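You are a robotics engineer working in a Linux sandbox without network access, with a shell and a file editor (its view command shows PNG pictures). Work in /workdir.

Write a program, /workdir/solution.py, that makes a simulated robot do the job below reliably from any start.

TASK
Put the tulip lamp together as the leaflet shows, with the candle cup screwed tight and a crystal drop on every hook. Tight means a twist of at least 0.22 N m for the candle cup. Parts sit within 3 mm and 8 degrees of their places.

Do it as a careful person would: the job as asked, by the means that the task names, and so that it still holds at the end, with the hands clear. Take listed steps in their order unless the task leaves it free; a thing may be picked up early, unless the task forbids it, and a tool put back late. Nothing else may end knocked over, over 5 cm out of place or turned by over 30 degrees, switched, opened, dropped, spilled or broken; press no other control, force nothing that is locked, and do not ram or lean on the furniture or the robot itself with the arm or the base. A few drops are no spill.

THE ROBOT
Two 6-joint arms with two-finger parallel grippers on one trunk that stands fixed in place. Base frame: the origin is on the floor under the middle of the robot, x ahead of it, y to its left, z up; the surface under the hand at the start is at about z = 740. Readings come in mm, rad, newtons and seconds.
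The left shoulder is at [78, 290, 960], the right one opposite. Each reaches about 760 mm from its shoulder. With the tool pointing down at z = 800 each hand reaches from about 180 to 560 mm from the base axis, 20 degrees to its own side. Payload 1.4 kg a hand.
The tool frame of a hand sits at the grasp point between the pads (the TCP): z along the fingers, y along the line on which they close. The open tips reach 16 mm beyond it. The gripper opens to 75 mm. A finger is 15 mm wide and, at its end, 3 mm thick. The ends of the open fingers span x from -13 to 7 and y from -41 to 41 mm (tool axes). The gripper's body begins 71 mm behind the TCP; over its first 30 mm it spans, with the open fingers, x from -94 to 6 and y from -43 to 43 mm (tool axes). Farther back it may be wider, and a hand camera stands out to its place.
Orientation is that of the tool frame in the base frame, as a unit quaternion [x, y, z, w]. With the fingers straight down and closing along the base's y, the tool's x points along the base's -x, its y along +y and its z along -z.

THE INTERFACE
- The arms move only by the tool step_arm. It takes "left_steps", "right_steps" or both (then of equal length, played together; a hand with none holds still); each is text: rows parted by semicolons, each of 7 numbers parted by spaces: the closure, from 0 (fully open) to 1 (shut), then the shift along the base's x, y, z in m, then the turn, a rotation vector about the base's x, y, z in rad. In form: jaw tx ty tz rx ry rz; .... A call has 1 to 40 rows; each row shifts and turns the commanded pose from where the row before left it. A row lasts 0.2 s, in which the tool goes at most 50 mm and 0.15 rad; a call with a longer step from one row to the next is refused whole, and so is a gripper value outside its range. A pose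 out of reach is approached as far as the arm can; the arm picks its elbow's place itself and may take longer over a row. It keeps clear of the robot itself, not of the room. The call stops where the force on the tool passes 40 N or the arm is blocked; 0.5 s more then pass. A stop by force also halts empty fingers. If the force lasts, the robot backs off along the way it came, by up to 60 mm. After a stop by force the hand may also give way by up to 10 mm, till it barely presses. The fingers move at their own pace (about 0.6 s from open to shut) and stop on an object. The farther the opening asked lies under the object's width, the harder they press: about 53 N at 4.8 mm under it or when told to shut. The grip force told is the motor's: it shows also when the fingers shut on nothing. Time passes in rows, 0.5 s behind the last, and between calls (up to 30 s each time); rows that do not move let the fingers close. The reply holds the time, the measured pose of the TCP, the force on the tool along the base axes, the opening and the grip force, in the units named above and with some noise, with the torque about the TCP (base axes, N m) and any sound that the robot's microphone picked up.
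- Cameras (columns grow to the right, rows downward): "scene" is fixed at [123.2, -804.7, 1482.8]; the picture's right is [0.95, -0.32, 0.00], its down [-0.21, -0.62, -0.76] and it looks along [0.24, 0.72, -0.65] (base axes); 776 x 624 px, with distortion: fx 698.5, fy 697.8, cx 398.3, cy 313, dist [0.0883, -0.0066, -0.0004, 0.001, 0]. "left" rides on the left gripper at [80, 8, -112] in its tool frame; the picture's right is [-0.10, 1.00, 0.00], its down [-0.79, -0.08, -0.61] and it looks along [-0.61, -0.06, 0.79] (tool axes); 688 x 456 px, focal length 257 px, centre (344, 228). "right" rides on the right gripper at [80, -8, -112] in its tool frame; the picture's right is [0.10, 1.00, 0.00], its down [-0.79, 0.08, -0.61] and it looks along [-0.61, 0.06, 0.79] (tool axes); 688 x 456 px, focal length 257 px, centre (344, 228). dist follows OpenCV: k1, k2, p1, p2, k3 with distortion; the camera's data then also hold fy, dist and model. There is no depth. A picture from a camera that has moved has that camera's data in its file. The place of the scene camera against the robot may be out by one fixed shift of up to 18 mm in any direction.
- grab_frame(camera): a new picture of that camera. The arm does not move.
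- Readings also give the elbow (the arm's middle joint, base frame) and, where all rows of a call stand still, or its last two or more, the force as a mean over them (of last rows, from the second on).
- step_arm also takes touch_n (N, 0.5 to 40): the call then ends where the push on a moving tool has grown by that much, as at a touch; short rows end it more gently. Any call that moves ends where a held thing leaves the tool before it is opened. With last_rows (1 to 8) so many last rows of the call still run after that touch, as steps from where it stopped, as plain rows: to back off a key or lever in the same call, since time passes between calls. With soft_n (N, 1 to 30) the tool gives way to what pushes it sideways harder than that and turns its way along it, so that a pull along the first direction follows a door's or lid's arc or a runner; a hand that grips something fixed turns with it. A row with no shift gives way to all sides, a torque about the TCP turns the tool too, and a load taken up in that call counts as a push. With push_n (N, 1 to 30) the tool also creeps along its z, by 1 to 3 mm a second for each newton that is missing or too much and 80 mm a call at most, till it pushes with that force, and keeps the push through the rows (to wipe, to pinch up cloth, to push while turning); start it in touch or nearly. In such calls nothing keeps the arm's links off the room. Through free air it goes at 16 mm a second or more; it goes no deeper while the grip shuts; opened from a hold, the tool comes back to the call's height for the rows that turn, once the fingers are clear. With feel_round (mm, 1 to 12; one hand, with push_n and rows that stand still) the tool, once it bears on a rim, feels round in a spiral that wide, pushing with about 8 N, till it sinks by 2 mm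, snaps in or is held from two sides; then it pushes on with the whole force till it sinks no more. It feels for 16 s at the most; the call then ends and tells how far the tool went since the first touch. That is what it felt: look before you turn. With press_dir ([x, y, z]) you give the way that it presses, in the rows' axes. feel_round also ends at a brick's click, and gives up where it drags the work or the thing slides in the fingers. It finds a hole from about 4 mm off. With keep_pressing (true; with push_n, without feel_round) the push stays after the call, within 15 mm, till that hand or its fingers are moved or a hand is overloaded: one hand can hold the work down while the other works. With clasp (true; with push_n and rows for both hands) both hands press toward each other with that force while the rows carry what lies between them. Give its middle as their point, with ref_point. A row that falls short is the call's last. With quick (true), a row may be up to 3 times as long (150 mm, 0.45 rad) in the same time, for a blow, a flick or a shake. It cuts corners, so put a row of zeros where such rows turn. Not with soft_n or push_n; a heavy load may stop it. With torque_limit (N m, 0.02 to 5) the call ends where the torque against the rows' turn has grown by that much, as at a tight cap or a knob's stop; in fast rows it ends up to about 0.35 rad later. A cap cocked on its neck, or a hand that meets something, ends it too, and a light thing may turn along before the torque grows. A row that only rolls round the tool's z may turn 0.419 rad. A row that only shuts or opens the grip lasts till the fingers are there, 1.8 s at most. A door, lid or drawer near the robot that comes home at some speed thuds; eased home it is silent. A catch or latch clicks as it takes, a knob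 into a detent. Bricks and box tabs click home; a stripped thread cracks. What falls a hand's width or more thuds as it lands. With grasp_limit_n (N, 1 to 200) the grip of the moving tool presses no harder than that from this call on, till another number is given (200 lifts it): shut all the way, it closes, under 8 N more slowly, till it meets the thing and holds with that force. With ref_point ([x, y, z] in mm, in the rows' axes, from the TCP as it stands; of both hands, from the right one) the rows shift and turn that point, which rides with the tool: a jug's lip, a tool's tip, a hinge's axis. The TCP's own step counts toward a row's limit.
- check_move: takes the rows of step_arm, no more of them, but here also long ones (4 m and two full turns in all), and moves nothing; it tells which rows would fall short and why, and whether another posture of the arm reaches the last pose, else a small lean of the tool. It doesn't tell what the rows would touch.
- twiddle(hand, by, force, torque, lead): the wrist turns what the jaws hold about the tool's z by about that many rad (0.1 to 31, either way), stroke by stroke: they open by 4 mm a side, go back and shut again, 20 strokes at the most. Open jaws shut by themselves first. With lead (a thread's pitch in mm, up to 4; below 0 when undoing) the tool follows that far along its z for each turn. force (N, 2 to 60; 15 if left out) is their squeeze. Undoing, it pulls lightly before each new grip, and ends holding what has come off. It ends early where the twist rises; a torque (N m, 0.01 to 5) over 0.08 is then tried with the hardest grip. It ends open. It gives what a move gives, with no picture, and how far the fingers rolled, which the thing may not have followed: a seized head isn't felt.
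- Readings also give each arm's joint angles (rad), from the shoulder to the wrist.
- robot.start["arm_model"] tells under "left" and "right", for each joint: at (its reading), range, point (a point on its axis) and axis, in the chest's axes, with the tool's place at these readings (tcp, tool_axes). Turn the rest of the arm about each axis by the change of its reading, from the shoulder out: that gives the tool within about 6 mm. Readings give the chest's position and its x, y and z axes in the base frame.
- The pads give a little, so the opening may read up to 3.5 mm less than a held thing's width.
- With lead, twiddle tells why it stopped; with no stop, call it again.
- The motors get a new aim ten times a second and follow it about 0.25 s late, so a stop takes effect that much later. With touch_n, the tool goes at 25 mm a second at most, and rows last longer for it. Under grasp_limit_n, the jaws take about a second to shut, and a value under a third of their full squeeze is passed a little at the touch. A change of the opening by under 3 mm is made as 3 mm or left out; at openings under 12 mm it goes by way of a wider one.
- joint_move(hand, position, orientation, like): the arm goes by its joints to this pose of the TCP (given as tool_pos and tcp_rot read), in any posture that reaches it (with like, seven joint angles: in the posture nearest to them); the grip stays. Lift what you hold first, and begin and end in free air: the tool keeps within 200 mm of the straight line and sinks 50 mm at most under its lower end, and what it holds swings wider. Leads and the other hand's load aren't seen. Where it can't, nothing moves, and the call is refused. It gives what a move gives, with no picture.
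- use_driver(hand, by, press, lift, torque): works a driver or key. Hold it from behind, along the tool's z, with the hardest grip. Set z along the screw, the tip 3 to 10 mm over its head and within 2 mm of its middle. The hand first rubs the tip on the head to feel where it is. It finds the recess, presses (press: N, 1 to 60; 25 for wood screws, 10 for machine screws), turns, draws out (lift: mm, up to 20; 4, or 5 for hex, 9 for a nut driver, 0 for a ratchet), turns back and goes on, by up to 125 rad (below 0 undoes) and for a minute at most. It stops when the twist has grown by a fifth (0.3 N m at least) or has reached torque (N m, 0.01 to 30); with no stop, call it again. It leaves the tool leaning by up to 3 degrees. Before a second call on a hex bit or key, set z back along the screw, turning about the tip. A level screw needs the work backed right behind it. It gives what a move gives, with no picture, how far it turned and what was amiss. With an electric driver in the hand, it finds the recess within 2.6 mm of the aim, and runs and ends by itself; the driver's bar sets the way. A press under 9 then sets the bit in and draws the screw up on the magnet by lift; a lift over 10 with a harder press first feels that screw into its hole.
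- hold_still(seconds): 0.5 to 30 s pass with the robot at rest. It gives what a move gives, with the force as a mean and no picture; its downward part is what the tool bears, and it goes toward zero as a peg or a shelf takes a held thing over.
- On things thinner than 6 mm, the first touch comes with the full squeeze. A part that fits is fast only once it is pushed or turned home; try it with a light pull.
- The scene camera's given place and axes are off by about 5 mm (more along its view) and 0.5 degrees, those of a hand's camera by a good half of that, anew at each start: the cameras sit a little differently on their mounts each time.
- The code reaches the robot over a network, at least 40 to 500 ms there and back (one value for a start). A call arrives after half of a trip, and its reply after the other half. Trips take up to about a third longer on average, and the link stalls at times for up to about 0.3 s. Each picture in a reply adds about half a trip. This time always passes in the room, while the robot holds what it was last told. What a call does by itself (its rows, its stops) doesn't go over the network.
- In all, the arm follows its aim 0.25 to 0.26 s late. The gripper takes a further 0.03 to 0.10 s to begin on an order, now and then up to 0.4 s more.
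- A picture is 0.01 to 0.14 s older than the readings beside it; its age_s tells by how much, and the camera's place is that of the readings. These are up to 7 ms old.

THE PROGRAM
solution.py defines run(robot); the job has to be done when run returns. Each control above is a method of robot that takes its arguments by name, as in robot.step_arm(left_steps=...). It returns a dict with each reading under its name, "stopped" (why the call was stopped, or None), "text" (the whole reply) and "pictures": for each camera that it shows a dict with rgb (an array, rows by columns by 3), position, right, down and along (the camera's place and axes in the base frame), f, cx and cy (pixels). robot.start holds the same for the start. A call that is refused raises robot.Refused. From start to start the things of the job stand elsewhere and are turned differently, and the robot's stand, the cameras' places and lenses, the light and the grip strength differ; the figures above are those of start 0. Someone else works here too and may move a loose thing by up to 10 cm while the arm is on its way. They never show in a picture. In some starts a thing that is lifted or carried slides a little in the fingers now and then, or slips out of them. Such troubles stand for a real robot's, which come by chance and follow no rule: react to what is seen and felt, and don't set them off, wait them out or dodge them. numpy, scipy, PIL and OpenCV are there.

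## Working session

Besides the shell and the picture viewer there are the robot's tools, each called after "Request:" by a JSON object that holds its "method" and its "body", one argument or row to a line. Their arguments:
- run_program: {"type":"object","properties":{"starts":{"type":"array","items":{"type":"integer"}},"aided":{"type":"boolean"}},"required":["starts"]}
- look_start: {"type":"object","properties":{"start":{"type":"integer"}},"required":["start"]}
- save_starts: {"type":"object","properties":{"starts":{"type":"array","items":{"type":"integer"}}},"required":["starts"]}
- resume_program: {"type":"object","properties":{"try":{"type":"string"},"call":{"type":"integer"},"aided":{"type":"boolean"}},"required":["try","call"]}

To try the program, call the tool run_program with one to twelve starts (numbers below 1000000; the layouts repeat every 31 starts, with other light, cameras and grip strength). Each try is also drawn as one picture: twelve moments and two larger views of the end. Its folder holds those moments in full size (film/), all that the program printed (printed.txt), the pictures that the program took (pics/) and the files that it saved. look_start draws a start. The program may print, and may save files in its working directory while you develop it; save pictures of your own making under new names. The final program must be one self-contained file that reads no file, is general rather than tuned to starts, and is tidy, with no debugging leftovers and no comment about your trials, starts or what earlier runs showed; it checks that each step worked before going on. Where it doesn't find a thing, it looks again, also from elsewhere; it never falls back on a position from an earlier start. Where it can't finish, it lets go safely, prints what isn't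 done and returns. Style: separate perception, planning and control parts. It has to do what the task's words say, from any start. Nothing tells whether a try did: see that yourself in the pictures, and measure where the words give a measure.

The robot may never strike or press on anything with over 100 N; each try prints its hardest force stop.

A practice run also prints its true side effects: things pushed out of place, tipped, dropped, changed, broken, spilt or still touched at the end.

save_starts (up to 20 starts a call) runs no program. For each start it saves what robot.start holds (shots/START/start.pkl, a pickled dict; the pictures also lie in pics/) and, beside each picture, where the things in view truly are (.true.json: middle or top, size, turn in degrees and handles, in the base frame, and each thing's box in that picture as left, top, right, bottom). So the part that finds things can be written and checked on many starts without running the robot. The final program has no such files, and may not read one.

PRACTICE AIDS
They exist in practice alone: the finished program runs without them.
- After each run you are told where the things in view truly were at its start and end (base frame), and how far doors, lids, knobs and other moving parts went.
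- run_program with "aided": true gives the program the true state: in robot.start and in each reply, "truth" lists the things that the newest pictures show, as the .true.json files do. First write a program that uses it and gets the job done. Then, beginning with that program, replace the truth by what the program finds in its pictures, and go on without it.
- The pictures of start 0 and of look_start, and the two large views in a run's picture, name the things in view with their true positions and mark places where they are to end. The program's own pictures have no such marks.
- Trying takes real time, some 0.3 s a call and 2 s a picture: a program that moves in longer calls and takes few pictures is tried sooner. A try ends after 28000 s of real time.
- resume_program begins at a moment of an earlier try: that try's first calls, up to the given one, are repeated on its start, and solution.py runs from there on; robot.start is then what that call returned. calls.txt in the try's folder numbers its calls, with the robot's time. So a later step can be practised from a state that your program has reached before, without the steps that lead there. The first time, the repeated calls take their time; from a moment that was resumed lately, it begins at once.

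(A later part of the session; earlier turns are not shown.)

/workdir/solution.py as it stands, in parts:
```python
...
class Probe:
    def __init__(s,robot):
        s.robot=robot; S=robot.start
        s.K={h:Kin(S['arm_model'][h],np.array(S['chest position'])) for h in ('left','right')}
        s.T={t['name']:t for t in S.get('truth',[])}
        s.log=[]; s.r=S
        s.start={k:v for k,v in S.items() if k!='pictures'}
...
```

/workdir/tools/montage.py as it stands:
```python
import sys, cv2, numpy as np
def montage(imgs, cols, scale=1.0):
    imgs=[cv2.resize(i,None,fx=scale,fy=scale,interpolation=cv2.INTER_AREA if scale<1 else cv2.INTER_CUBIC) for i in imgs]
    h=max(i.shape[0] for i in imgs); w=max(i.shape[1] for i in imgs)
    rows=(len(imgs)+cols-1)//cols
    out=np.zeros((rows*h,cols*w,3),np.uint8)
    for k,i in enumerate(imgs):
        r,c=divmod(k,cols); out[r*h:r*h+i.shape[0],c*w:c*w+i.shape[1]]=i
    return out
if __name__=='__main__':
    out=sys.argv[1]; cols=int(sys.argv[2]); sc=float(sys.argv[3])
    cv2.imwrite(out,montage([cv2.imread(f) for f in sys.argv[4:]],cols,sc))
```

```bash
cd /workdir
cat > src/00_head.py <<'EOF'
"""Assemble the tulip lamp with two arms.

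Lengths are in mm, angles in rad, poses are 4x4 matrices in the base frame.
"""
from collections import namedtuple

import cv2
import numpy as np
from scipy.spatial import ConvexHull
from scipy.spatial.transform import Rotation

TABLE_Z = 740.0
UP = np.array([0.0, 0.0, 1.0])
DEG = np.pi / 180
HANDS = ("left", "right")


EOF
cat > src/10_geometry.py <<'EOF'
# ======================================================================
# Geometry
# ======================================================================

def skew(v):
    return np.array([[0, -v[2], v[1]], [v[2], 0, -v[0]], [-v[1], v[0], 0.0]])


def unit(v):
    v = np.asarray(v, float)
    return v / np.maximum(np.linalg.norm(v, axis=-1, keepdims=True), 1e-12)


def wrap(angle, period=2 * np.pi):
    return (angle + period / 2) % period - period / 2


def heading(v):
    return float(np.arctan2(v[1], v[0]))


def level(azimuth):
    """The level unit vector with this heading."""
    return np.array([np.cos(azimuth), np.sin(azimuth), 0.0])


def rotation(vector):
    return cv2.Rodrigues(np.asarray(vector, float))[0]


def rotation_vector(R):
    v = np.array([R[2, 1] - R[1, 2], R[0, 2] - R[2, 0], R[1, 0] - R[0, 1]]) / 2
    sine, cosine = np.sqrt(v @ v), (R[0, 0] + R[1, 1] + R[2, 2] - 1) / 2
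    if cosine < -0.99:
        return Rotation.from_matrix(R).as_rotvec()
    return v * (np.arctan2(sine, cosine) / sine) if sine > 1e-9 else v


def pose(position=(0, 0, 0), R=None):
    T = np.eye(4)
    T[:3, 3] = position
    if R is not None:
        T[:3, :3] = R
    return T


def upright(x, y, yaw=0.0, z=TABLE_Z):
    return pose((x, y, z), rotation(UP * yaw))


def inverse(T):
    return pose(-T[:3, :3].T @ T[:3, 3], T[:3, :3].T)


def apply(T, points):
    return np.asarray(points, float) @ T[:3, :3].T + T[:3, 3]


def shifted(T, shift):
    return pose(T[:3, 3] + shift, T[:3, :3])


def turned(T, vector, about):
    """The pose turned by a rotation vector round a point."""
    R = rotation(vector)
    return pose(about + R @ (T[:3, 3] - about), R @ T[:3, :3])


def difference(A, B):
    """The shift and the turn, in base axes, that lead from pose A to pose B."""
    return np.r_[B[:3, 3] - A[:3, 3], rotation_vector(B[:3, :3] @ A[:3, :3].T)]


def blend(A, B, share):
    d = difference(A, B) * share
    return pose(A[:3, 3] + d[:3], rotation(d[3:]) @ A[:3, :3])


def lean(T):
    """The angle between a pose's z and the vertical."""
    return float(np.arccos(np.clip(T[2, 2], -1, 1)))


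def tool_axes(azimuth, tilt, roll=0.0):
    """Fingers tilted from straight down toward a heading, then rolled round themselves."""
    return (rotation(UP * azimuth) @ rotation([0, -tilt, 0]) @ np.diag([-1.0, 1, -1])
            @ rotation(UP * roll))


EOF
cat > src/20_shapes.py <<'EOF'
# ======================================================================
# Shapes: what the parts look like and which room they take
# ======================================================================

PLAIN, RED, BRASS, PALE, BEECH, BLACK = range(6)

# Points on an outline, with its direction there, a vector toward its outer side, the
# materials on both sides and, for a wire, its radius.
Outline = namedtuple("Outline", "point along out inner outer radius")


def outline(point, along, out, inner, outer=PLAIN, radius=0.0):
    n = len(point)
    return Outline(point, np.broadcast_to(along, (n, 3)), np.broadcast_to(out, (n, 3)),
                   np.broadcast_to(inner, n), np.broadcast_to(outer, n), np.broadcast_to(radius, n))


def joined(outlines):
    outlines = list(outlines) or [outline(np.zeros((0, 3)), UP, UP, PLAIN)]
    return Outline(*(np.concatenate(field) for field in zip(*outlines)))


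def chosen(lines, which):
    return Outline(*(field[which] for field in lines))


def spread(lengths, spacing):
    """Sample pieces of these lengths: for each sample its piece, and its share of the way."""
    counts = np.maximum(np.round(np.asarray(lengths) / spacing), 1).astype(int)
    piece = np.repeat(np.arange(len(counts)), counts)
    return piece, (np.arange(len(piece)) - (np.cumsum(counts) - counts)[piece] + 0.5) / counts[piece]


class Lathe:
    """A body of revolution round z.

    The profile runs counter-clockwise in the (r, z) plane. Its rows are (r, z, material of the
    band that begins there, whether that circle shows as a line).
    """

    def __init__(self, rows):
        rows = np.array(rows, float)
        self.r, self.z = rows[:, 0], rows[:, 1]
        self.material, self.crease = rows[:-1, 2].astype(int), rows[:, 3] > 0
        self.dr, self.dz = np.diff(self.r), np.diff(self.z)
        self.length = np.hypot(self.dr, self.dz)
        self.nr, self.nz = self.dz / self.length, -self.dr / self.length

    def outline(self, eye, spacing):
        return joined([self._flanks(eye, spacing), self._circles(eye, spacing)])

    def _flanks(self, eye, spacing):
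        """The straight lines where the bands turn away from the eye."""
        with np.errstate(all="ignore"):
            cosine = (self.r[:-1] - self.nz * (eye[2] - self.z[:-1]) / self.nr) / np.hypot(*eye[:2])
        bands = np.flatnonzero((np.abs(cosine) < 1) & (self.nr > 0) & (self.length > spacing / 2))
        piece, share = spread(self.length[bands], spacing)
        k, share = np.tile(bands[piece], 2), np.tile(share, 2)
        angle = heading(eye) + np.repeat([1, -1], len(piece)) * np.arccos(cosine[k])
        radial = np.c_[np.cos(angle), np.sin(angle), 0 * angle]

        def mix(r, z):
            return radial * r[:, None] + UP * z[:, None]
        return outline(mix(self.r[k] + share * self.dr[k], self.z[k] + share * self.dz[k]),
                       mix(self.dr[k], self.dz[k]), mix(self.nr[k], self.nz[k]), self.material[k])

    def _circles(self, eye, spacing):
        """The arcs between two bands that bound the picture of the body or show as lines."""
        corners = 1 + np.flatnonzero(self.r[1:-1] > 0)
        piece, share = spread(2 * np.pi * self.r[corners], spacing)
        b = corners[piece]
        a = b - 1
        radial = np.c_[np.cos(2 * np.pi * share), np.sin(2 * np.pi * share), 0 * share]

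        def mix(r, z):
            return radial * r[:, None] + UP * z[:, None]
        point = mix(self.r[b], self.z[b])
        sight = unit(eye - point)
        normal_a, normal_b = mix(self.nr[a], self.nz[a]), mix(self.nr[b], self.nz[b])
        sees_a, sees_b = (normal_a * sight).sum(1) > 0, (normal_b * sight).sum(1) > 0
        rim = (sees_a != sees_b) & (self.dr[a] * self.dz[b] - self.dz[a] * self.dr[b] > 0)
        line = sees_a & sees_b & self.crease[b]
        out = np.where(rim[:, None], normal_a + normal_b, mix(self.dr[b], self.dz[b]))
        lines = outline(point, np.cross(UP, radial), out, np.where(sees_a, self.material[a], self.material[b]),
                        np.where(rim, PLAIN, self.material[b]))
        return chosen(lines, rim | line)

    def hides(self, eye, points):
        ray = (points - eye)[:, None, :]
        reach = 1 - 1.5 / np.linalg.norm(ray, axis=2)
        dz = np.where(np.abs(self.dz) < 0.02, 0.02, self.dz)
        slope = self.dr / dz
        r0, r1 = self.r[:-1] + slope * (eye[2] - self.z[:-1]) - 0.1, slope * ray[..., 2]
        a = ray[..., 0] ** 2 + ray[..., 1] ** 2 - r1 ** 2
        b = ray[..., 0] * eye[0] + ray[..., 1] * eye[1] - r0 * r1
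        c = eye[0] ** 2 + eye[1] ** 2 - r0 ** 2
        hidden = np.zeros(len(points), bool)
        with np.errstate(all="ignore"):
            root = np.sqrt(b * b - a * c)
            for t in ((-b - root) / a, (-b + root) / a):
                share = (eye[2] + t * ray[..., 2] - self.z[:-1]) / dz
                hidden |= ((t > 0) & (t < reach) & (share >= 0) & (share <= 1)).any(1)
        return hidden

    def distance(self, points):
        """The signed distance of points from the surface."""
        r = np.hypot(points[:, 0], points[:, 1])[:, None] - self.r[:-1]
        z = points[:, 2:] - self.z[:-1]
        share = np.clip((r * self.dr + z * self.dz) / self.length ** 2, 0, 1)
        gap = np.hypot(r - share * self.dr, z - share * self.dz).min(1)
        with np.errstate(all="ignore"):
            crossings = (((z >= 0) != (z >= self.dz)) & (r < z * self.dr / self.dz)).sum(1)
        return np.where(crossings % 2 == 1, -gap, gap)

    def cloud(self, spacing):
        piece, share = spread(self.length, spacing)
        r = np.r_[self.r[piece] + share * self.dr[piece], self.r.max()]
        z = np.r_[self.z[piece] + share * self.dz[piece], self.z[self.r.argmax()]]
        ring, share = spread(2 * np.pi * r, spacing)
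        return np.c_[r[ring] * np.cos(2 * np.pi * share), r[ring] * np.sin(2 * np.pi * share), z[ring]]


class Block:
    """A convex body, given by its corners."""

    def __init__(self, corners, material=PLAIN):
        self.corners, self.material = np.array(corners, float), material
        hull = ConvexHull(self.corners)
        self.planes = np.unique(hull.equations.round(6), axis=0)
        edges = [(np.intersect1d(hull.simplices[i], hull.simplices[j]), hull.equations[[i, j], :3])
                 for i, others in enumerate(hull.neighbors) for j in others
                 if i < j and hull.equations[i, :3] @ hull.equations[j, :3] < 0.9999]
        self.ends = self.corners[np.array([ends for ends, _ in edges])]
        self.normals = np.array([normals for _, normals in edges])
        self.along = self.ends[:, 1] - self.ends[:, 0]

    def _edge_points(self, spacing):
        k, share = spread(np.linalg.norm(self.along, axis=1), spacing)
        return k, self.ends[k, 0] + share[:, None] * self.along[k]

    def outline(self, eye, spacing):
        k, point = self._edge_points(2 * spacing)
        seen = (np.einsum("nij,nj->ni", self.normals[k], eye - point) > 0).sum(1)
        lines = outline(point, self.along[k], self.normals[k].sum(1), self.material,
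                        np.where(seen == 2, self.material, PLAIN))
        return chosen(lines, seen > 0)

    def hides(self, eye, points):
        ray = points - eye
        height, rate = self.planes[:, :3] @ eye + self.planes[:, 3] + 0.2, ray @ self.planes[:, :3].T
        t = -height / np.where(np.abs(rate) < 1e-9, 1e-9, rate)
        enter = np.where(rate < -1e-9, t, 0).max(1)
        leave = np.where(rate >= -1e-9, t, 1).min(1)
        return np.maximum(enter, 0) < np.minimum(leave, 1)

    def distance(self, points):
        return (points @ self.planes[:, :3].T + self.planes[:, 3]).max(1)

    def cloud(self, spacing):
        return np.r_[self.corners, self._edge_points(spacing)[1]]


def box(low, high, material=PLAIN):
    return Block([(x, y, z) for x in (low[0], high[0]) for y in (low[1], high[1]) for z in (low[2], high[2])],
                 material)


class Wires:
    """Thin bent rods, each given by its corner points."""

    def __init__(self, paths, radius, material):
        self.starts = np.concatenate([np.array(path, float)[:-1] for path in paths])
        self.along = np.concatenate([np.diff(np.array(path, float), axis=0) for path in paths])
        self.length = np.linalg.norm(self.along, axis=1)
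        self.radius, self.material = radius, material

    def _points(self, spacing):
        k, share = spread(self.length, spacing)
        return k, self.starts[k] + share[:, None] * self.along[k]

    def outline(self, eye, spacing):
        k, point = self._points(spacing * 0.6)
        out = np.cross(unit(self.along[k]), unit(point - eye))
        lines = outline(point, self.along[k], out, self.material, radius=self.radius)
        return chosen(lines, np.linalg.norm(out, axis=1) > 0.35)

    def hides(self, eye, points):
        return np.zeros(len(points), bool)

    def distance(self, points):
        offset = points[:, None] - self.starts
        share = np.clip((offset * self.along).sum(2) / self.length ** 2, 0, 1)
        return np.linalg.norm(offset - share[..., None] * self.along, axis=2).min(1) - self.radius

    def cloud(self, spacing):
        return np.r_[self._points(spacing)[1], self.starts + self.along]


class Shape:
    """A rigid thing made of such pieces."""

    def __init__(self, *pieces):
        self.pieces = pieces
        self.cloud = np.concatenate([piece.cloud(12.0) for piece in pieces])
        self.middle = (self.cloud.min(0) + self.cloud.max(0)) / 2
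        self.size = np.linalg.norm(self.cloud - self.middle, axis=1).max() + 6

    def outline(self, eye, spacing):
        return joined(piece.outline(eye, spacing) for piece in self.pieces)

    def hides(self, eye, points):
        ray = points - eye
        share = np.clip(ray @ (self.middle - eye) / (ray * ray).sum(1), 0, 1)
        near = np.linalg.norm(eye + share[:, None] * ray - self.middle, axis=1) < self.size
        hidden = np.zeros(len(points), bool)
        if near.any():
            hidden[near] = np.any([piece.hides(eye, points[near]) for piece in self.pieces], axis=0)
        return hidden

    def distance(self, points, within=60.0):
        """Signed distances from the surface; those over `within` are only lower bounds."""
        gap = np.linalg.norm(points - self.middle, axis=1) - self.size
        near = gap < within
        if near.any():
            gap[near] = np.min([piece.distance(points[near]) for piece in self.pieces], axis=0)
        return gap


EOF
cat > src/25_parts.py <<'EOF'
FOOT_PROFILE = [(0, 0, RED, 0), (56, 0, RED, 0), (56.5, 3, BRASS, 0), (58, 4.5, BRASS, 0), (56, 6, RED, 1),
                (44, 13, RED, 0), (29, 18, BRASS, 1), (15, 25, BRASS, 0), (4, 27, PLAIN, 0), (4, 151, PLAIN, 0),
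                (3, 152, PLAIN, 0), (0, 152, PLAIN, 0)]
STEM_PROFILE = [(5.5, 0, RED, 0), (15, 0, RED, 0), (15, 8, RED, 0), (11, 14, RED, 0), (15, 28, RED, 0),
                (19, 42, RED, 0), (20, 52, RED, 0), (18, 64, RED, 0), (11, 84, RED, 0), (15, 92, RED, 0),
                (15, 100, RED, 0), (5.5, 100, RED, 1), (5.5, 0, RED, 0)]
DISH_PROFILE = [(4.5, 0, BRASS, 0), (20, 0, BRASS, 0), (49, 8, BRASS, 0), (49, 10, BRASS, 0), (30, 4, BRASS, 0),
                (16, 3, BRASS, 0), (16, 12, BRASS, 1), (4.5, 12, BRASS, 1), (4.5, 0, BRASS, 0)]
CUP_PROFILE = [(0, 0, BRASS, 0), (12, 0, BRASS, 0), (12, 16, BRASS, 0), (27.5, 18, BRASS, 0), (27.5, 37, BRASS, 0),
               (24, 37, BRASS, 1), (24, 22, BRASS, 0), (13.5, 22, BRASS, 0), (13.5, 41, BRASS, 1),
               (10.5, 41, BRASS, 1), (10.5, 22, BRASS, 0), (0, 22, BRASS, 0)]
CANDLE_PROFILE = [(0, 0, PALE, 0), (10, 0, PALE, 0), (10, 70, PALE, 0), (0, 76, PALE, 0)]
SHADE_PROFILE = [(20, 0, RED, 0), (22, 0, RED, 0), (22, 18, RED, 0), (33, 30, RED, 0), (40, 45, RED, 0),
                 (41, 60, RED, 0), (38, 80, RED, 0), (34, 98, RED, 0), (36, 110, RED, 0), (40, 119, BRASS, 1),
                 (42, 120.5, BRASS, 0), (40.5, 122, BRASS, 0), (38.5, 120.5, RED, 1), (32, 98, RED, 0),
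                 (39, 60, RED, 0), (20, 18, RED, 0), (20, 0, RED, 0)]
DROP_PROFILE = [(0, 0, PALE, 0), (7.6, 12, PALE, 0), (7.6, 44, PALE, 0), (3, 51, PALE, 0), (5.5, 55, PALE, 0),
                (1.5, 60, PALE, 0), (0, 60, PALE, 0)]
HOOK = np.array([(50, 8), (60, 7), (70, 13.0)])
EYE_HEIGHT, EYE_RADIUS = 67.0, 6.0


def hook_paths(hook):
    return [[level(k * 60 * DEG) * r + UP * z for r, z in hook] for k in range(6)]


def eye_path(height, radius):
    return [[(0, radius * np.sin(a), height + radius * np.cos(a)) for a in np.arange(9) * 45 * DEG]]


SHAPES = {
    "foot": Shape(Lathe(FOOT_PROFILE)),
    "stem": Shape(Lathe(STEM_PROFILE)),
    "dish": Shape(Lathe(DISH_PROFILE), Wires(hook_paths(HOOK), 1.2, BRASS)),
    "cup": Shape(Lathe(CUP_PROFILE)),
    "candle": Shape(Lathe(CANDLE_PROFILE)),
    "shade": Shape(Lathe(SHADE_PROFILE)),
    "drop": Shape(Lathe(DROP_PROFILE), Wires(eye_path(EYE_HEIGHT, EYE_RADIUS), 1.0, BRASS)),
    "rack": Shape(box((-65, -105, 0), (65, 105, 28), BEECH)),
    "block": Shape(box((-30, -30, 0), (30, 30, 25), BEECH)),
}


def hand_shape(opening, margin=0.0):
    """The gripper in its tool frame: fingers, palm, wrist and the camera's stalk."""
    sections = [(16, -6, 3), (-8, -28, 7), (-34, -52, 17), (-56, -94, 34), (-70, -94, 34)]
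    pieces = []
    for side in (1, -1):
        for near, far in zip(sections, sections[1:]):
            pieces.append(Block([(x, side * (opening / 2 + y), z + margin * (z > 0))
                                 for z, back, thick in (near, far)
                                 for x in (back - margin, 6 + margin) for y in (-margin, thick + margin)]))
    pieces.append(box((-94 - margin, -48 - margin, -101), (8 + margin, 48 + margin, -70 + margin)))
    pieces.append(box((-76, -33, -200), (-10, 33, -101)))
    return Shape(*pieces)


EOF
cat > src/30_vision.py <<'EOF'
# ======================================================================
# Perception: fitting shapes to the edges in pictures
# ======================================================================

class Unknowns:
    """Some numbers to be estimated, scaled so that each is a priori within about 1 of zero."""

    def __init__(self, count):
        self.value = np.zeros(count)


class Frame:
    """An uncertain pose: a mean, relative to a parent, moved by twists that are linear in unknowns."""

    def __init__(self, mean, spread=None, parent=None, terms=()):
        self.mean, self.parent, self.terms = mean, parent, list(terms)
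        if spread is not None:
            basis = np.diag(np.asarray(spread, float))[:, np.flatnonzero(spread)]
            self.terms.append((Unknowns(basis.shape[1]), basis))

    def local(self):
        twist = sum((basis @ unknowns.value for unknowns, basis in self.terms), np.zeros(6))
        return self.mean @ pose(twist[:3], rotation(twist[3:]))

    def world(self):
        return self.local() if self.parent is None else self.parent.world() @ self.local()

    def all_unknowns(self):
        return [unknowns for unknowns, _ in self.terms] + (self.parent.all_unknowns() if self.parent else [])

    def jacobian(self, columns, count):
        """How the unknowns move the frame, as twists about the origin of the base."""
        J = np.zeros((6, count)) if self.parent is None else self.parent.jacobian(columns, count)
        T = self.world()
        R = T[:3, :3] @ self.local()[:3, :3].T @ self.mean[:3, :3]
        adjoint = np.block([[R, skew(T[:3, 3]) @ R], [np.zeros((3, 3)), R]])
        for unknowns, basis in self.terms:
            J[:, columns[unknowns]] += adjoint @ basis
        return J


class Body:
    """A shape at a frame. One that isn't `fitted` only hides others."""

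    def __init__(self, name, shape, frame, fitted=True):
        self.name, self.shape, self.frame, self.fitted = name, shape, frame, fitted


def ramp(x, low, high):
    return np.clip((x - low) / (high - low), 0, 1)


class View:
    """A picture from an ideal pinhole camera, with a map of each material in it."""

    def __init__(self, picture, frame=None):
        rgb = picture["rgb"]
        self.f, self.centre = picture["f"], np.array([picture["cx"], picture["cy"]])
        if picture.get("dist") is not None:
            given = np.array([[self.f, 0, picture["cx"]], [0, picture.get("fy", self.f), picture["cy"]], [0, 0, 1]])
            ideal = np.array([[self.f, 0, picture["cx"]], [0, self.f, picture["cy"]], [0, 0, 1]])
            rgb = cv2.undistort(rgb, given, np.asarray(picture["dist"], float), None, ideal)
        axes = np.array([picture["right"], picture["down"], picture["along"]], float).T
        self.given = pose(picture["position"], Rotation.from_matrix(axes).as_matrix())
        self.frame = frame or Frame(self.given)
        self.rgb = cv2.GaussianBlur(rgb.astype(np.float32), (0, 0), 0.6)
        self.corner = np.array(rgb.shape[1::-1]) - 1
        self.maps = self._materials()
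        self.screens = []

    def _materials(self):
        smooth = cv2.GaussianBlur(self.rgb, (0, 0), 0.5) + 4
        light = smooth.mean(2)
        u, v = np.log(smooth[..., 0] / smooth[..., 1]), np.log(smooth[..., 1] / smooth[..., 2])
        table = (u > 0.24) & (u < 0.6) & (np.abs(v - 1.1 * u) < 0.15) & (light > 20)
        table_light = np.median(light[table]) if table.sum() > 2000 else 60.0
        maps = np.zeros((6,) + light.shape, np.float32)
        maps[RED] = ramp(u - v, 0.15, 0.6)
        maps[BRASS] = ramp(v - 1.15 * u, 0.08, 0.4)
        maps[PALE] = ramp(u + v, 0.62, 0.3) * ramp(light / table_light, 0.6, 1.0)
        maps[BEECH] = ramp(light / table_light, 0.7, 1.7) * ramp(u + v, 0.4, 0.55) * ramp(np.abs(v - 1.3 * u), 0.3, 0.15)
        maps[BLACK] = ramp(u + v, 0.5, 0.25) * ramp(light / table_light, 1.6, 1.1)
        return maps

    def project(self, points):
        local = apply(inverse(self.frame.world()), points)
        depth = np.maximum(local[..., 2], 1e-3)
        return self.centre + self.f * local[..., :2] / depth[..., None] - 0.5, local[..., 2]

    def ray(self, pixel):
        T = self.frame.world()
        return T[:3, 3], T[:3, :3] @ np.r_[(pixel + 0.5 - self.centre) / self.f, 1]

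    def on_level(self, pixel, z):
        eye, ray = self.ray(pixel)
        return eye + ray * (z - eye[2]) / min(ray[2], -1e-3)

    def visible_outline(self, body, others, spacing=3.0):
        """The part of a body's outline that shows, in its own frame, with pixels and normals."""
        T, eye = body.frame.world(), self.frame.world()[:3, 3]
        local_eye = apply(inverse(T), eye)
        scale = max(np.linalg.norm(local_eye - body.shape.middle), 80) / self.f
        lines = body.shape.outline(local_eye, spacing * scale)
        pixel, depth = self.project(apply(T, lines.point))
        lines = chosen(lines, (depth > 20) & (pixel > 3).all(1) & (pixel < self.corner - 3).all(1))
        world = apply(T, lines.point)
        pixel, depth = self.project(world)
        tangent = unit(self.project(apply(T, lines.point + 0.01 * unit(lines.along)))[0] - pixel)
        normal = np.c_[tangent[:, 1], -tangent[:, 0]]
        outward = self.project(apply(T, lines.point + 0.01 * unit(lines.out)))[0] - pixel
        normal *= np.where((normal * outward).sum(1) < 0, -1, 1)[:, None]
        shows = ~body.shape.hides(local_eye, lines.point)
        for other in others + self.screens:
            if other is not body and shows.any():
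                back = inverse(other.frame.world())
                shows[shows] = ~other.shape.hides(apply(back, eye), apply(back, world[shows]))
        return chosen(lines, shows), pixel[shows], normal[shows], (lines.radius * self.f / depth)[shows]

    def find_edges(self, lines, pixel, normal, half_width, reach):
        """Along each normal, the offset of the edge that best suits the materials, and its strength."""
        pad = 2 * int(np.ceil(half_width.max())) + 6
        steps = np.arange(-2 * reach - pad, 2 * reach + pad + 1) / 2
        track = pixel[:, None] + steps[:, None] * normal[:, None]
        sideways = np.c_[-normal[:, 1], normal[:, 0]][:, None]
        colour = np.mean([sample(self.rgb, track + k * sideways) for k in (-1, 0, 1)], axis=0)
        maps = np.array([sample(m, track) for m in self.maps])
        rows = np.arange(len(pixel))
        inner, outer = maps[lines.inner, rows], maps[lines.outer, rows]
        slope = np.zeros_like(colour)
        slope[:, 1:-1] = colour[:, 2:] - colour[:, :-2]
        light = cv2.blur(colour.mean(2), (13, 1)) + 20

        def at(values, offset):
            index = np.arange(pad, len(steps) - pad) + np.reshape(offset, (-1, 1))
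            return values[rows[:, None], index]
        wire = (half_width > 0)[:, None]
        w = np.maximum(np.round(2 * half_width), 2).astype(int)
        step = np.linalg.norm(at(slope, 0), axis=2)
        ridge = np.sqrt(np.maximum(-(at(slope, -w) * at(slope, w)).sum(2), 0))
        response = np.where(wire, ridge, step)
        change = np.maximum(at(inner, -4) - at(inner, 4), at(outer, 4) - at(outer, -4))
        blind = ((lines.inner == lines.outer) | (lines.inner == PLAIN))[:, None]
        suits = np.where(wire, at(inner, 0) - (at(inner, -w - 4) + at(inner, w + 4)) / 3, np.where(blind, 0.4, change))
        score = np.sqrt(np.minimum(response / at(light, 0), 0.5)) * (0.12 + np.maximum(suits, 0))
        offsets = steps[pad:-pad]
        peaks = np.zeros(response.shape, bool)
        peaks[:, 1:-1] = (response[:, 1:-1] >= response[:, :-2]) & (response[:, 1:-1] > response[:, 2:])
        best = np.clip(np.argmax(peaks * score * np.exp(-0.7 * (offsets / reach) ** 2), 1), 1, len(offsets) - 2)
        a, b, c = (response[rows, best + k] for k in (-1, 0, 1))
        fine = np.clip(0.25 * (a - c) / np.minimum(a - 2 * b + c, -1e-6), -0.25, 0.25)
        return offsets[best] + fine, peaks[rows, best] * ramp(score[rows, best], 0.07, 0.25)


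def sample(image, pixels):
    return cv2.remap(image, pixels.astype(np.float32), None, cv2.INTER_LINEAR, borderMode=cv2.BORDER_REPLICATE)


Match = namedtuple("Match", "view body point normal target strength")


class Fit:
    """Moves cameras and bodies, within their priors, till the outlines lie on the pictures' edges."""

    PIXEL_NOISE = 1.0

    def __init__(self, views, bodies):
        self.views, self.bodies = views, bodies
        self.columns, self.count = {}, 0
        for frame in [view.frame for view in views] + [body.frame for body in bodies]:
            for unknowns in frame.all_unknowns():
                if unknowns not in self.columns:
                    self.columns[unknowns] = slice(self.count, self.count + len(unknowns.value))
                    self.count += len(unknowns.value)
        self.matches, self.information = [], np.eye(self.count)

    def run(self, reaches=(8, 5, 3, 2)):
        for reach in reaches:
            self.match(reach)
            for scale in (0.5, 0.3, 0.2):
                self.step(max(scale * reach, 0.5))
        return self

    def match(self, reach):
        self.matches = []
        for view in self.views:
            for body in self.bodies:
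                if body.fitted:
                    lines, pixel, normal, half_width = view.visible_outline(body, self.bodies)
                    if len(pixel) >= 4:
                        offset, strength = view.find_edges(lines, pixel, normal, half_width, reach)
                        self.matches.append(Match(view, body, lines.point, normal,
                                                  pixel + offset[:, None] * normal, strength))

    @staticmethod
    def residuals(match):
        world = apply(match.body.frame.world(), match.point)
        pixel, depth = match.view.project(world)
        return ((pixel - match.target) * match.normal).sum(1), world, pixel, depth

    def step(self, scale):
        H, g = np.eye(self.count), np.zeros(self.count)
        for unknowns, columns in self.columns.items():
            g[columns] = unknowns.value
        frames = {item.frame for match in self.matches for item in (match.view, match.body)}
        jacobians = {frame: frame.jacobian(self.columns, self.count) for frame in frames}
        for match in self.matches:
            view = match.view
            error, world, pixel, depth = self.residuals(match)
            weight = match.strength / (1 + (error / scale / 2) ** 2) ** 2 / self.PIXEL_NOISE ** 2
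            inward = -((pixel + 0.5 - view.centre) * match.normal).sum(1)
            pull = (np.c_[view.f * match.normal, inward] / depth[:, None]) @ view.frame.world()[:3, :3].T
            rows = np.c_[pull, np.cross(world, pull)]
            J = jacobians[match.body.frame] - jacobians[view.frame]
            used = np.flatnonzero(np.abs(J).any(0))
            J = J[:, used]
            H[np.ix_(used, used)] += J.T @ (rows.T * weight @ rows) @ J
            g[used] += J.T @ (rows.T @ (weight * error))
        change = -np.linalg.solve(H, g)
        for unknowns, columns in self.columns.items():
            unknowns.value += change[columns]
        self.information = H

    def support(self, body, view=None):
        """How many of a body's outline points lie on an edge, and what share of those in sight."""
        found = total = 0
        for match in self.matches:
            if match.body is body and view in (None, match.view):
                found += (match.strength * (np.abs(self.residuals(match)[0]) < 1.2)).sum()
                total += len(match.strength)
        return found, found / max(total, 1)


def outline_scores(view, bodies, others, reach):
    """How well the bodies' outlines part the materials when shifted by up to `reach` pixels."""
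    scores, count = np.zeros((2 * reach + 1,) * 2, np.float32), 0
    for body in bodies:
        lines, pixel, normal, half_width = view.visible_outline(body, others, 2.5)
        useful = (lines.inner != PLAIN) & (lines.inner != lines.outer) & (half_width == 0)
        count += useful.sum()
        for material in np.unique(lines.inner[useful]):
            k = useful & (lines.inner == material)
            taps = np.round(np.r_[pixel[k] - 2 * normal[k], pixel[k] + 2.5 * normal[k]]).astype(int)
            low, size = taps.min(0), np.ptp(taps, axis=0) + 1
            kernel = np.zeros(size[::-1], np.float32)
            np.add.at(kernel, tuple((taps - low).T[::-1]), np.repeat([1, -1], k.sum()))
            patch = cv2.getRectSubPix(view.maps[material], tuple(int(n) for n in size + 2 * reach),
                                      tuple(low + (size - 1) / 2))
            scores += cv2.matchTemplate(patch, kernel, cv2.TM_CCORR)
    return cv2.GaussianBlur(scores, (0, 0), 1.0), count


def best_shift(scores):
    row, column = np.unravel_index(np.argmax(scores), scores.shape)
    return np.array([column, row]) - scores.shape[0] // 2, float(scores[row, column])


EOF
cat > dev/off.py <<'EOF'
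"offline helpers"
import glob,pickle,json,sys,time
for f in sorted(glob.glob('/workdir/src/*.py')): exec(compile(open(f).read(),f,'exec'))
sys.path.insert(0,'/workdir/tools')
from montage import montage
np.set_printoptions(precision=2,suppress=True,linewidth=200)
NAMES={'lamp foot':'foot','lamp stem':'stem','drip dish':'dish','crystal drop':'drop','stub candle':'candle','tulip shade':'shade','candle cup':'cup','prism rack':'rack','candle block':'block','leaflet':'leaflet'}
def truth_of(s):
    T={}
    for c in ('scene','left','right'):
        for t in json.load(open(f'/workdir/shots/{s%31}/pics/000_{c}.true.json'))['things']: T[(t['name'],tuple(t['centre']))]=t
    out=[]
    for t in T.values():
        n=NAMES[t['name']]; yaw=t['yaw']*DEG+(np.pi/2 if n in('rack','leaflet') else 0)
        out.append((n,upright(t['centre'][0],t['centre'][1],yaw,t['foot_top_z'][0])))
    return out
def draw(view,fit=None,bodies=None,z=3,crop=None,flip=True,gain=1.4):
    im=cv2.resize(np.clip(view.rgb[...,::-1]*gain,0,255).astype(np.uint8),None,fx=z,fy=z,interpolation=cv2.INTER_CUBIC)
    P=lambda p:(int(round((p[0]+.5)*z-.5)),int(round((p[1]+.5)*z-.5)))
    if fit is not None:
        for m in fit.matches:
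            if m.view is view:
                e,_,px,_=fit.residuals(m)
                for p,t,s,ee in zip(px,m.target,m.strength,e):
                    cv2.circle(im,P(p),1 if z>2 else 0,(0,255,0) if s>0.3 and abs(ee)<1.2 else (255,80,0),-1)
    for b in bodies or []:
        for p in view.visible_outline(b,bodies)[1]: cv2.circle(im,P(p),1 if z>2 else 0,(255,255,0),-1)
    if crop is not None:
        x,y,r=crop; im=cv2.getRectSubPix(im,(int(2*r*z),int(2*r*z)),(float(x*z),float(y*z)))
    return np.ascontiguousarray(im[::-1,::-1]) if flip else im
def tool_of(r,h): return pose(r[h+'_tool_pos'],Rotation.from_quat(r[h+'_tcp_rot']).as_matrix())
_hs={}
def prep(l,spread=(15,15,15,.06,.06,.06)):
    v=View(l['pic']); v.frame=Frame(v.given,spread)
    if l['cam']!='scene':
        o=round(l['read'][l['cam']+'_opening'])
        if o not in _hs: _hs[o]=hand_shape(o,3)
        v.screens=[Body('hand',_hs[o],Frame(inverse(v.given)@tool_of(l['read'],l['cam']),parent=v.frame),False)]
    v.log=l
    return v
def coarse(v,bodies,reach=36):
    best=None; u=v.frame.terms[0][0]; B=v.frame.terms[0][1]
    for roll in (-4,-2,0,2,4):
        u.value[:]=0; u.value[5]=roll*DEG/B[5,5]
        sc,n=outline_scores(v,[b for b in bodies if b.name not in('drop','rack','block')],bodies,reach)
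        d,s=best_shift(sc)
        if best is None or s>best[0]: best=(s,d,roll,n)
    s,d,roll,n=best
    u.value[3:]=np.array([d[1]/v.f*.85,-d[0]/v.f*.85,roll*DEG])/np.diag(B)[3:]
    return s/max(n,1)
EOF
cat > dev/t_fit.py <<'EOF'
exec(open('/workdir/dev/off.py').read())
L=pickle.load(open('runs/007_start7/log.pkl','rb'))['log']
bodies=[Body(n,SHAPES[n],Frame(T)) for n,T in truth_of(7) if n in SHAPES]
ims=[]
for l in [l for l in L if l['tag']=='cal'][2:72:12]:
    t=time.time(); v=prep(l); s=coarse(v,bodies); t1=time.time()
    f=Fit([v],bodies).run((12,8,5,3,2))
    print(round(s,2),round(t1-t,2),round(time.time()-t1,2),difference(v.given,v.frame.world())*[1,1,1,1/DEG,1/DEG,1/DEG],{b.name:round(f.support(b)[1],2) for b in bodies})
    ims.append(draw(v,f,z=2)[300:,200:-200])
cv2.imwrite('view/m1.png',montage(ims,2,1))
EOF
python3 dev/t_fit.py | sed 's/np.float64//g'
```

```text
0.35 0.13 0.22 [-11.08  -0.22   0.24   1.03  -1.58   0.6 ] {'foot': np.float32(0.46), 'stem': np.float32(0.71), 'dish': np.float32(0.52), 'drop': np.float32(0.71), 'candle': np.float32(0.87), 'shade': np.float32(0.48), 'cup': np.float32(0.55), 'rack': np.float32(0.68), 'block': np.float32(0.19)}
0.27 0.1 0.21 [-4.33 -1.46  4.65  1.33 -0.04  1.01] {'foot': np.float32(0.66), 'stem': np.float32(0.72), 'dish': np.float32(0.5), 'drop': np.float32(0.8), 'candle': np.float32(0.71), 'shade': 0.0, 'cup': np.float32(0.65), 'rack': np.float32(0.71), 'block': np.float32(0.44)}
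0.3 0.1 0.2 [-0.24  2.34  8.87  0.83  1.16  0.69] {'foot': 0.0, 'stem': np.float32(0.81), 'dish': np.float32(0.5), 'drop': 0.0, 'candle': np.float32(0.98), 'shade': np.float32(0.25), 'cup': np.float32(0.67), 'rack': np.float32(0.5), 'block': np.float32(0.89)}
0.3 0.1 0.22 [-1.31  6.2  -2.43  0.67 -0.89 -1.84] {'foot': np.float32(0.64), 'stem': np.float32(0.76), 'dish': np.float32(0.49), 'drop': np.float32(0.81), 'candle': np.float32(0.81), 'shade': np.float32(0.3), 'cup': np.float32(0.71), 'rack': np.float32(0.81), 'block': np.float32(0.71)}
0.29 0.09 0.13 [-3.04  6.06  0.75  0.91  0.13 -1.9 ] {'foot': np.float32(0.63), 'stem': np.float32(0.61), 'dish': 0.0, 'drop': 0.0, 'candle': np.float32(0.84), 'shade': np.float32(0.12), 'cup': np.float32(0.61), 'rack': 0.0, 'block': np.float32(0.77)}
0.29 0.08 0.18 [-5.64  5.79  2.11 -1.46 -0.54 -2.08] {'foot': np.float32(0.7), 'stem': 0.0, 'dish': np.float32(0.72), 'drop': np.float32(0.76), 'candle': 0.0, 'shade': np.float32(1.0), 'cup': 0.0, 'rack': np.float32(0.83), 'block': 0.0}
```

View /workdir/view/m1.png

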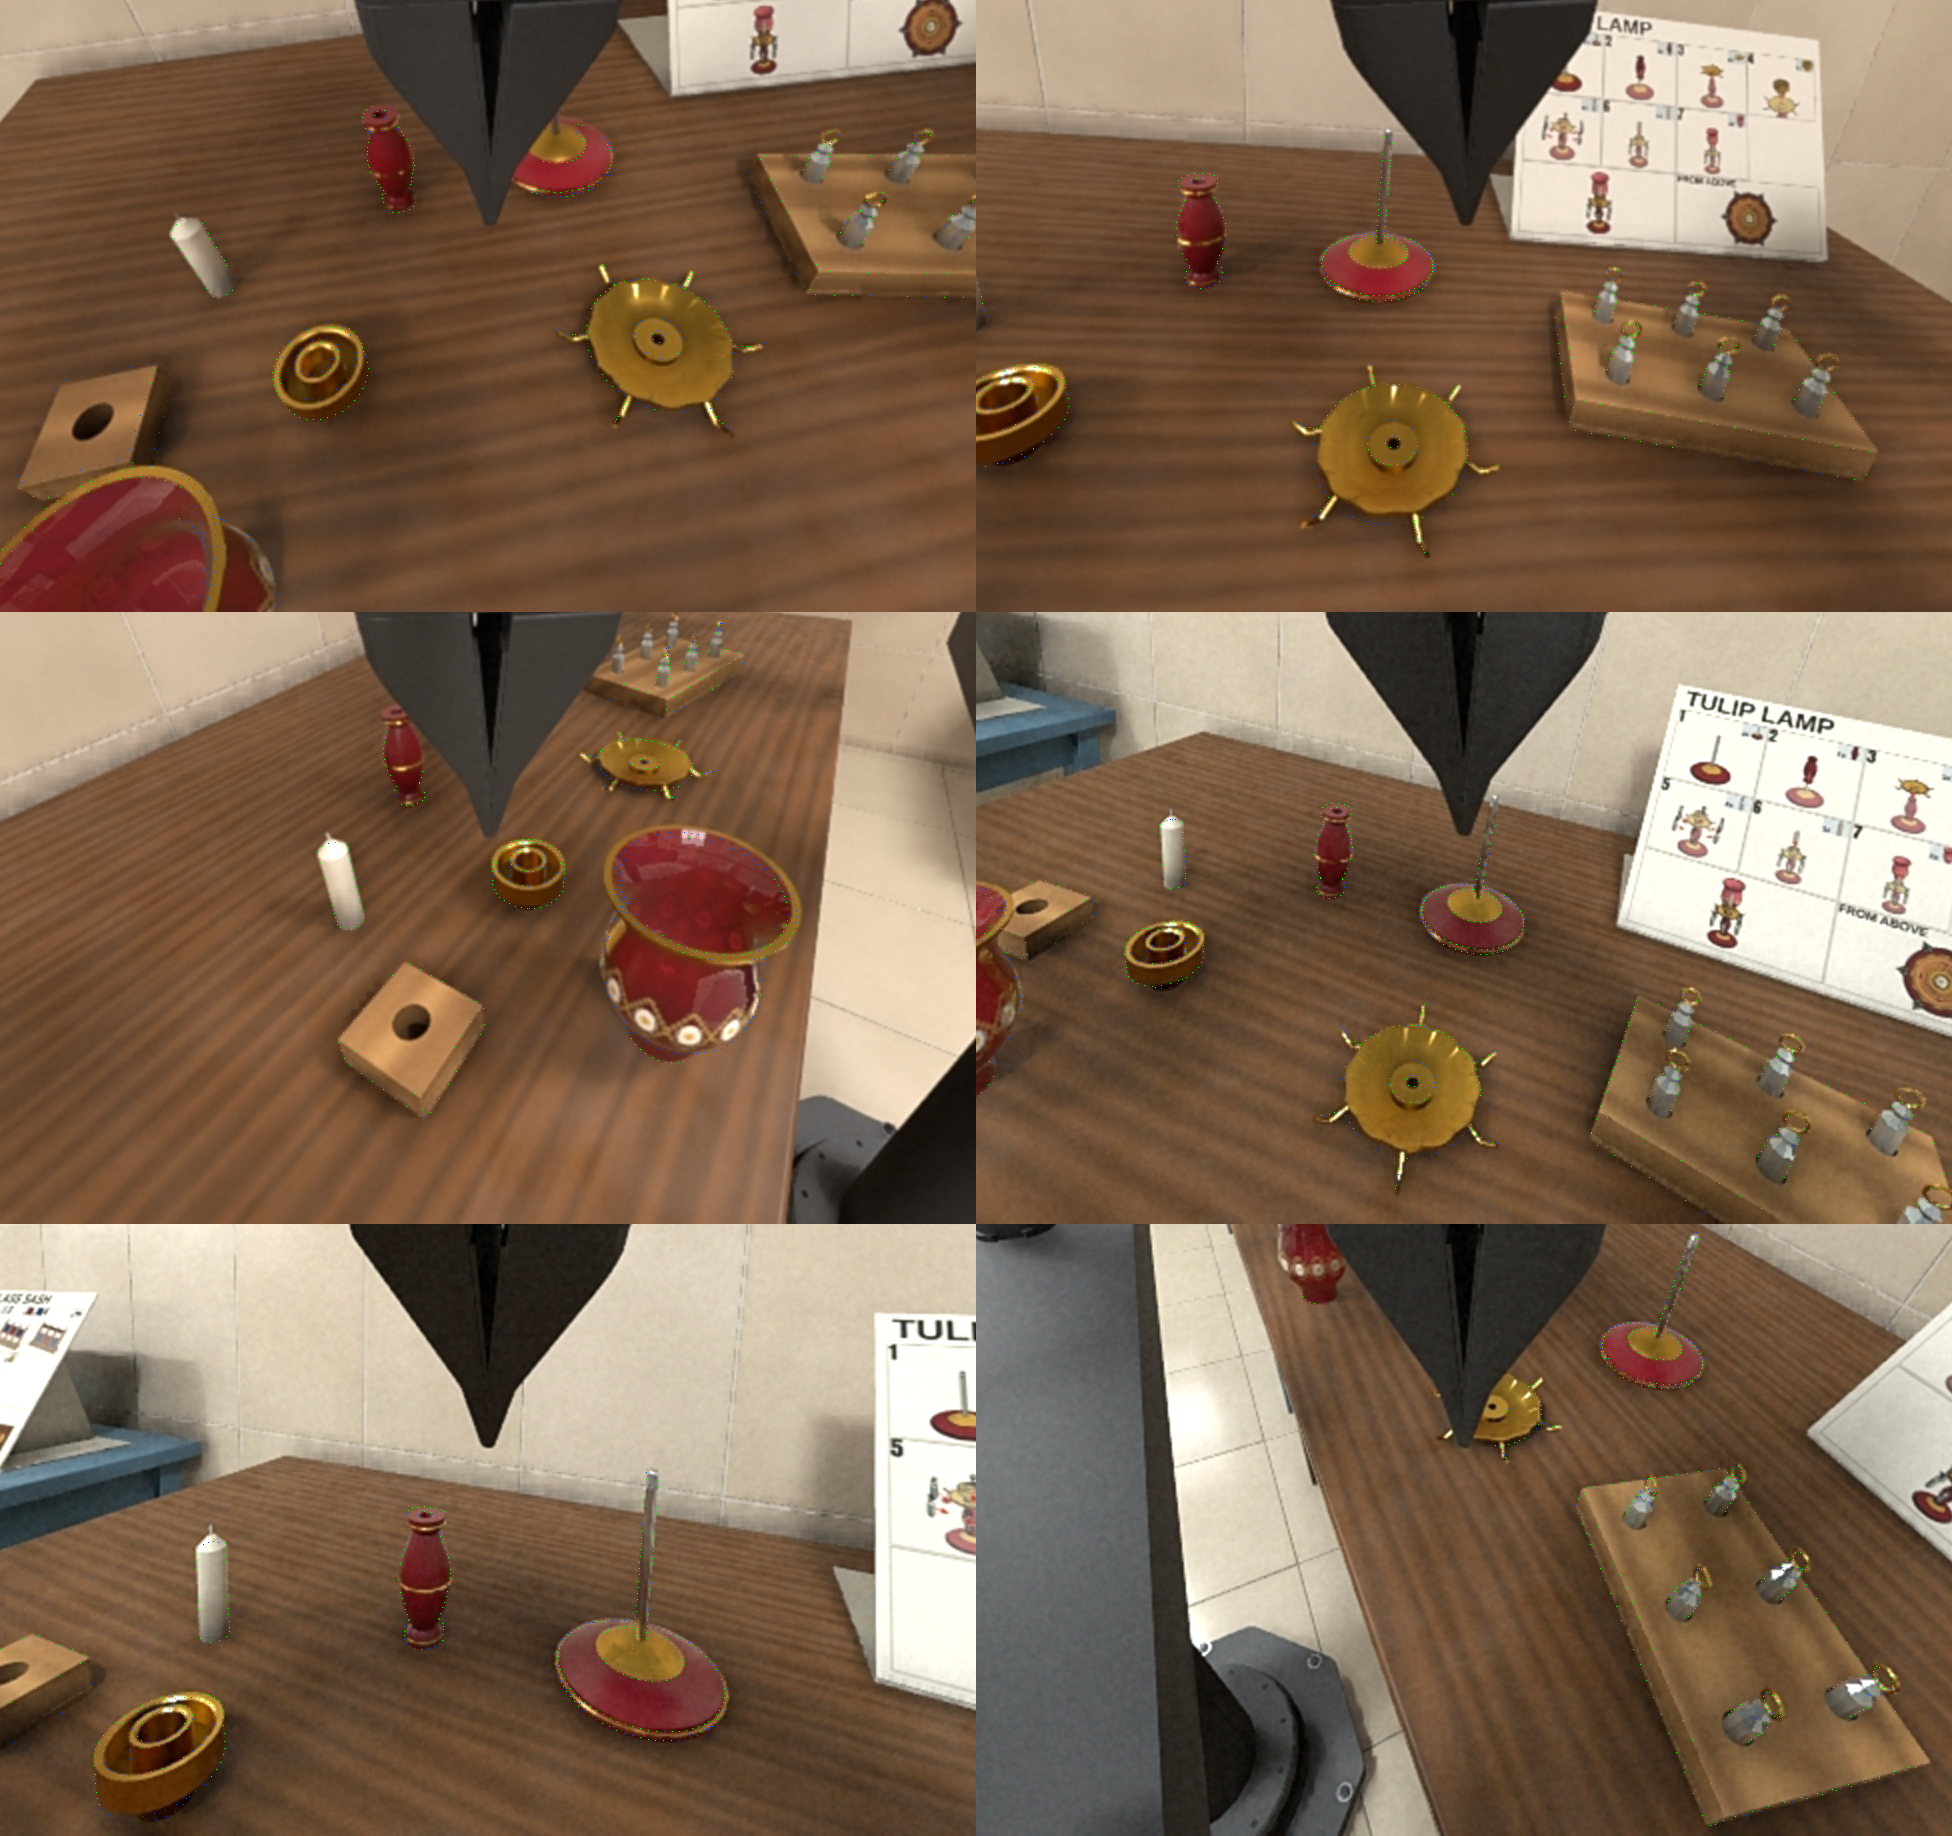

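```bash
cd /workdir
cat > dev/t_all.py <<'EOF'
exec(open('/workdir/dev/off.py').read())
out=[]
for run,s in (('004_start0',0),('007_start0',0),('007_start7',7),('007_start29',29)):
    L=pickle.load(open(f'runs/{run}/log.pkl','rb')); L=L['log'] if isinstance(L,dict) else L
    for i,l in enumerate(L):
        if l['cam']=='scene': continue
        tr=[(n,T) for n,T in truth_of(s) if n in SHAPES]
        if run[:3]=='004' and i>=4: tr=[(n,T) for n,T in tr if n not in('cup','shade')]+[('shade',upright(544,196))]
        bodies=[Body(n,SHAPES[n],Frame(T,(.4,.4,0,0,0,.005))) for n,T in tr]
        v=prep(l); sc=coarse(v,bodies)
        f=Fit([v],bodies).run((12,8,5,3,2))
        n=sum(f.support(b)[0] for b in bodies); tot=sum(len(m.strength) for m in f.matches)
        out.append(dict(run=run,i=i,s=s,tag=l['tag'],cam=l['cam'],T=v.frame.world(),given=v.given,n=n,frac=n/max(tot,1),read=l['read'],tr=tr))
    print(run,np.percentile([o['frac'] for o in out if o['run']==run],[0,10,50,90]))
pickle.dump(out,open('dev/cams.pkl','wb'))
EOF
time python3 dev/t_all.py
cat > dev/t_shape.py <<'EOF'
exec(open('/workdir/dev/off.py').read())
C=[c for c in pickle.load(open('dev/cams.pkl','rb')) if c['frac']>0.4 and c['tag'] not in('step','jaw')]
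logs={}
for c in C:
    if c['run'] not in logs:
        L=pickle.load(open(f"runs/{c['run']}/log.pkl",'rb')); logs[c['run']]=L['log'] if isinstance(L,dict) else L
# mean silhouette images: sample each picture along the contour generator
ims=[]
for name,rmax,zmax in (('foot',65,40),('stem',30,110),('cup',35,50),('candle',20,90),('shade',50,130),('drop',14,80)):
    cand=[]
    for c in C:
        for n,T in c['tr']:
            if n==name:
                e=apply(inverse(T),c['T'][:3,3])-[0,0,zmax/2]; d=np.linalg.norm(e); el=np.arcsin(e[2]/d)
                loc=apply(inverse(c['T']),T[:3,3]+UP*zmax/2)
                if loc[2]>0 and abs(loc[0]/loc[2])<1.1 and -0.75<loc[1]/loc[2]<-0.1: cand.append((d*(1+4*el),c,T,el))
    cand.sort(key=lambda t:t[0])
    for _,c,T,el in cand[:2]:
        v=View(logs[c['run']][c['i']]['pic'],Frame(c['T']))
        side=np.cross(UP,unit((c['T'][:3,3]-T[:3,3])*[1,1,0]))
        sc=min(440/(zmax+10),160/rmax)
        a,z=np.meshgrid(np.arange(-160,160)/sc,zmax-np.arange(440)/sc)
        px=v.project(T[:3,3]+a[...,None]*side+z[...,None]*UP)[0]
        o=np.clip(sample(v.rgb,px)[...,::-1]*1.5,0,255).astype(np.uint8).copy()
        b=Body(name,SHAPES[name],Frame(T)); lines=v.visible_outline(b,[],1.5)[0]
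        W=apply(T,lines.point); eye=c['T'][:3,3]; nn=np.cross(side,UP)
        Q=eye+(W-eye)*(((T[:3,3]-eye)@nn)/((W-eye)@nn))[:,None]-T[:3,3]
        for q in Q: cv2.circle(o,(int(round(q@side*sc+160)),int(round((zmax-q[2])*sc))),1,(0,255,0),-1)
        for g in range(0,zmax,10): cv2.line(o,(0,int((zmax-g)*sc)),(12,int((zmax-g)*sc)),(255,255,255))
        cv2.putText(o,'%d'%(el/DEG),(20,20),0,.6,(255,255,255)); ims.append(o)
cv2.imwrite('view/m1.png',montage(ims,6,1))
EOF
python3 dev/t_shape.py
```

```text
004_start0 [0.26 0.33 0.43 0.61]
007_start0 [0.38 0.47 0.5  0.65]
007_start7 [0.04 0.55 0.64 0.68]
007_start29 [0.46 0.49 0.57 0.63]
real	1m44.313s
user	1m41.331s
sys	0m0.499s
```

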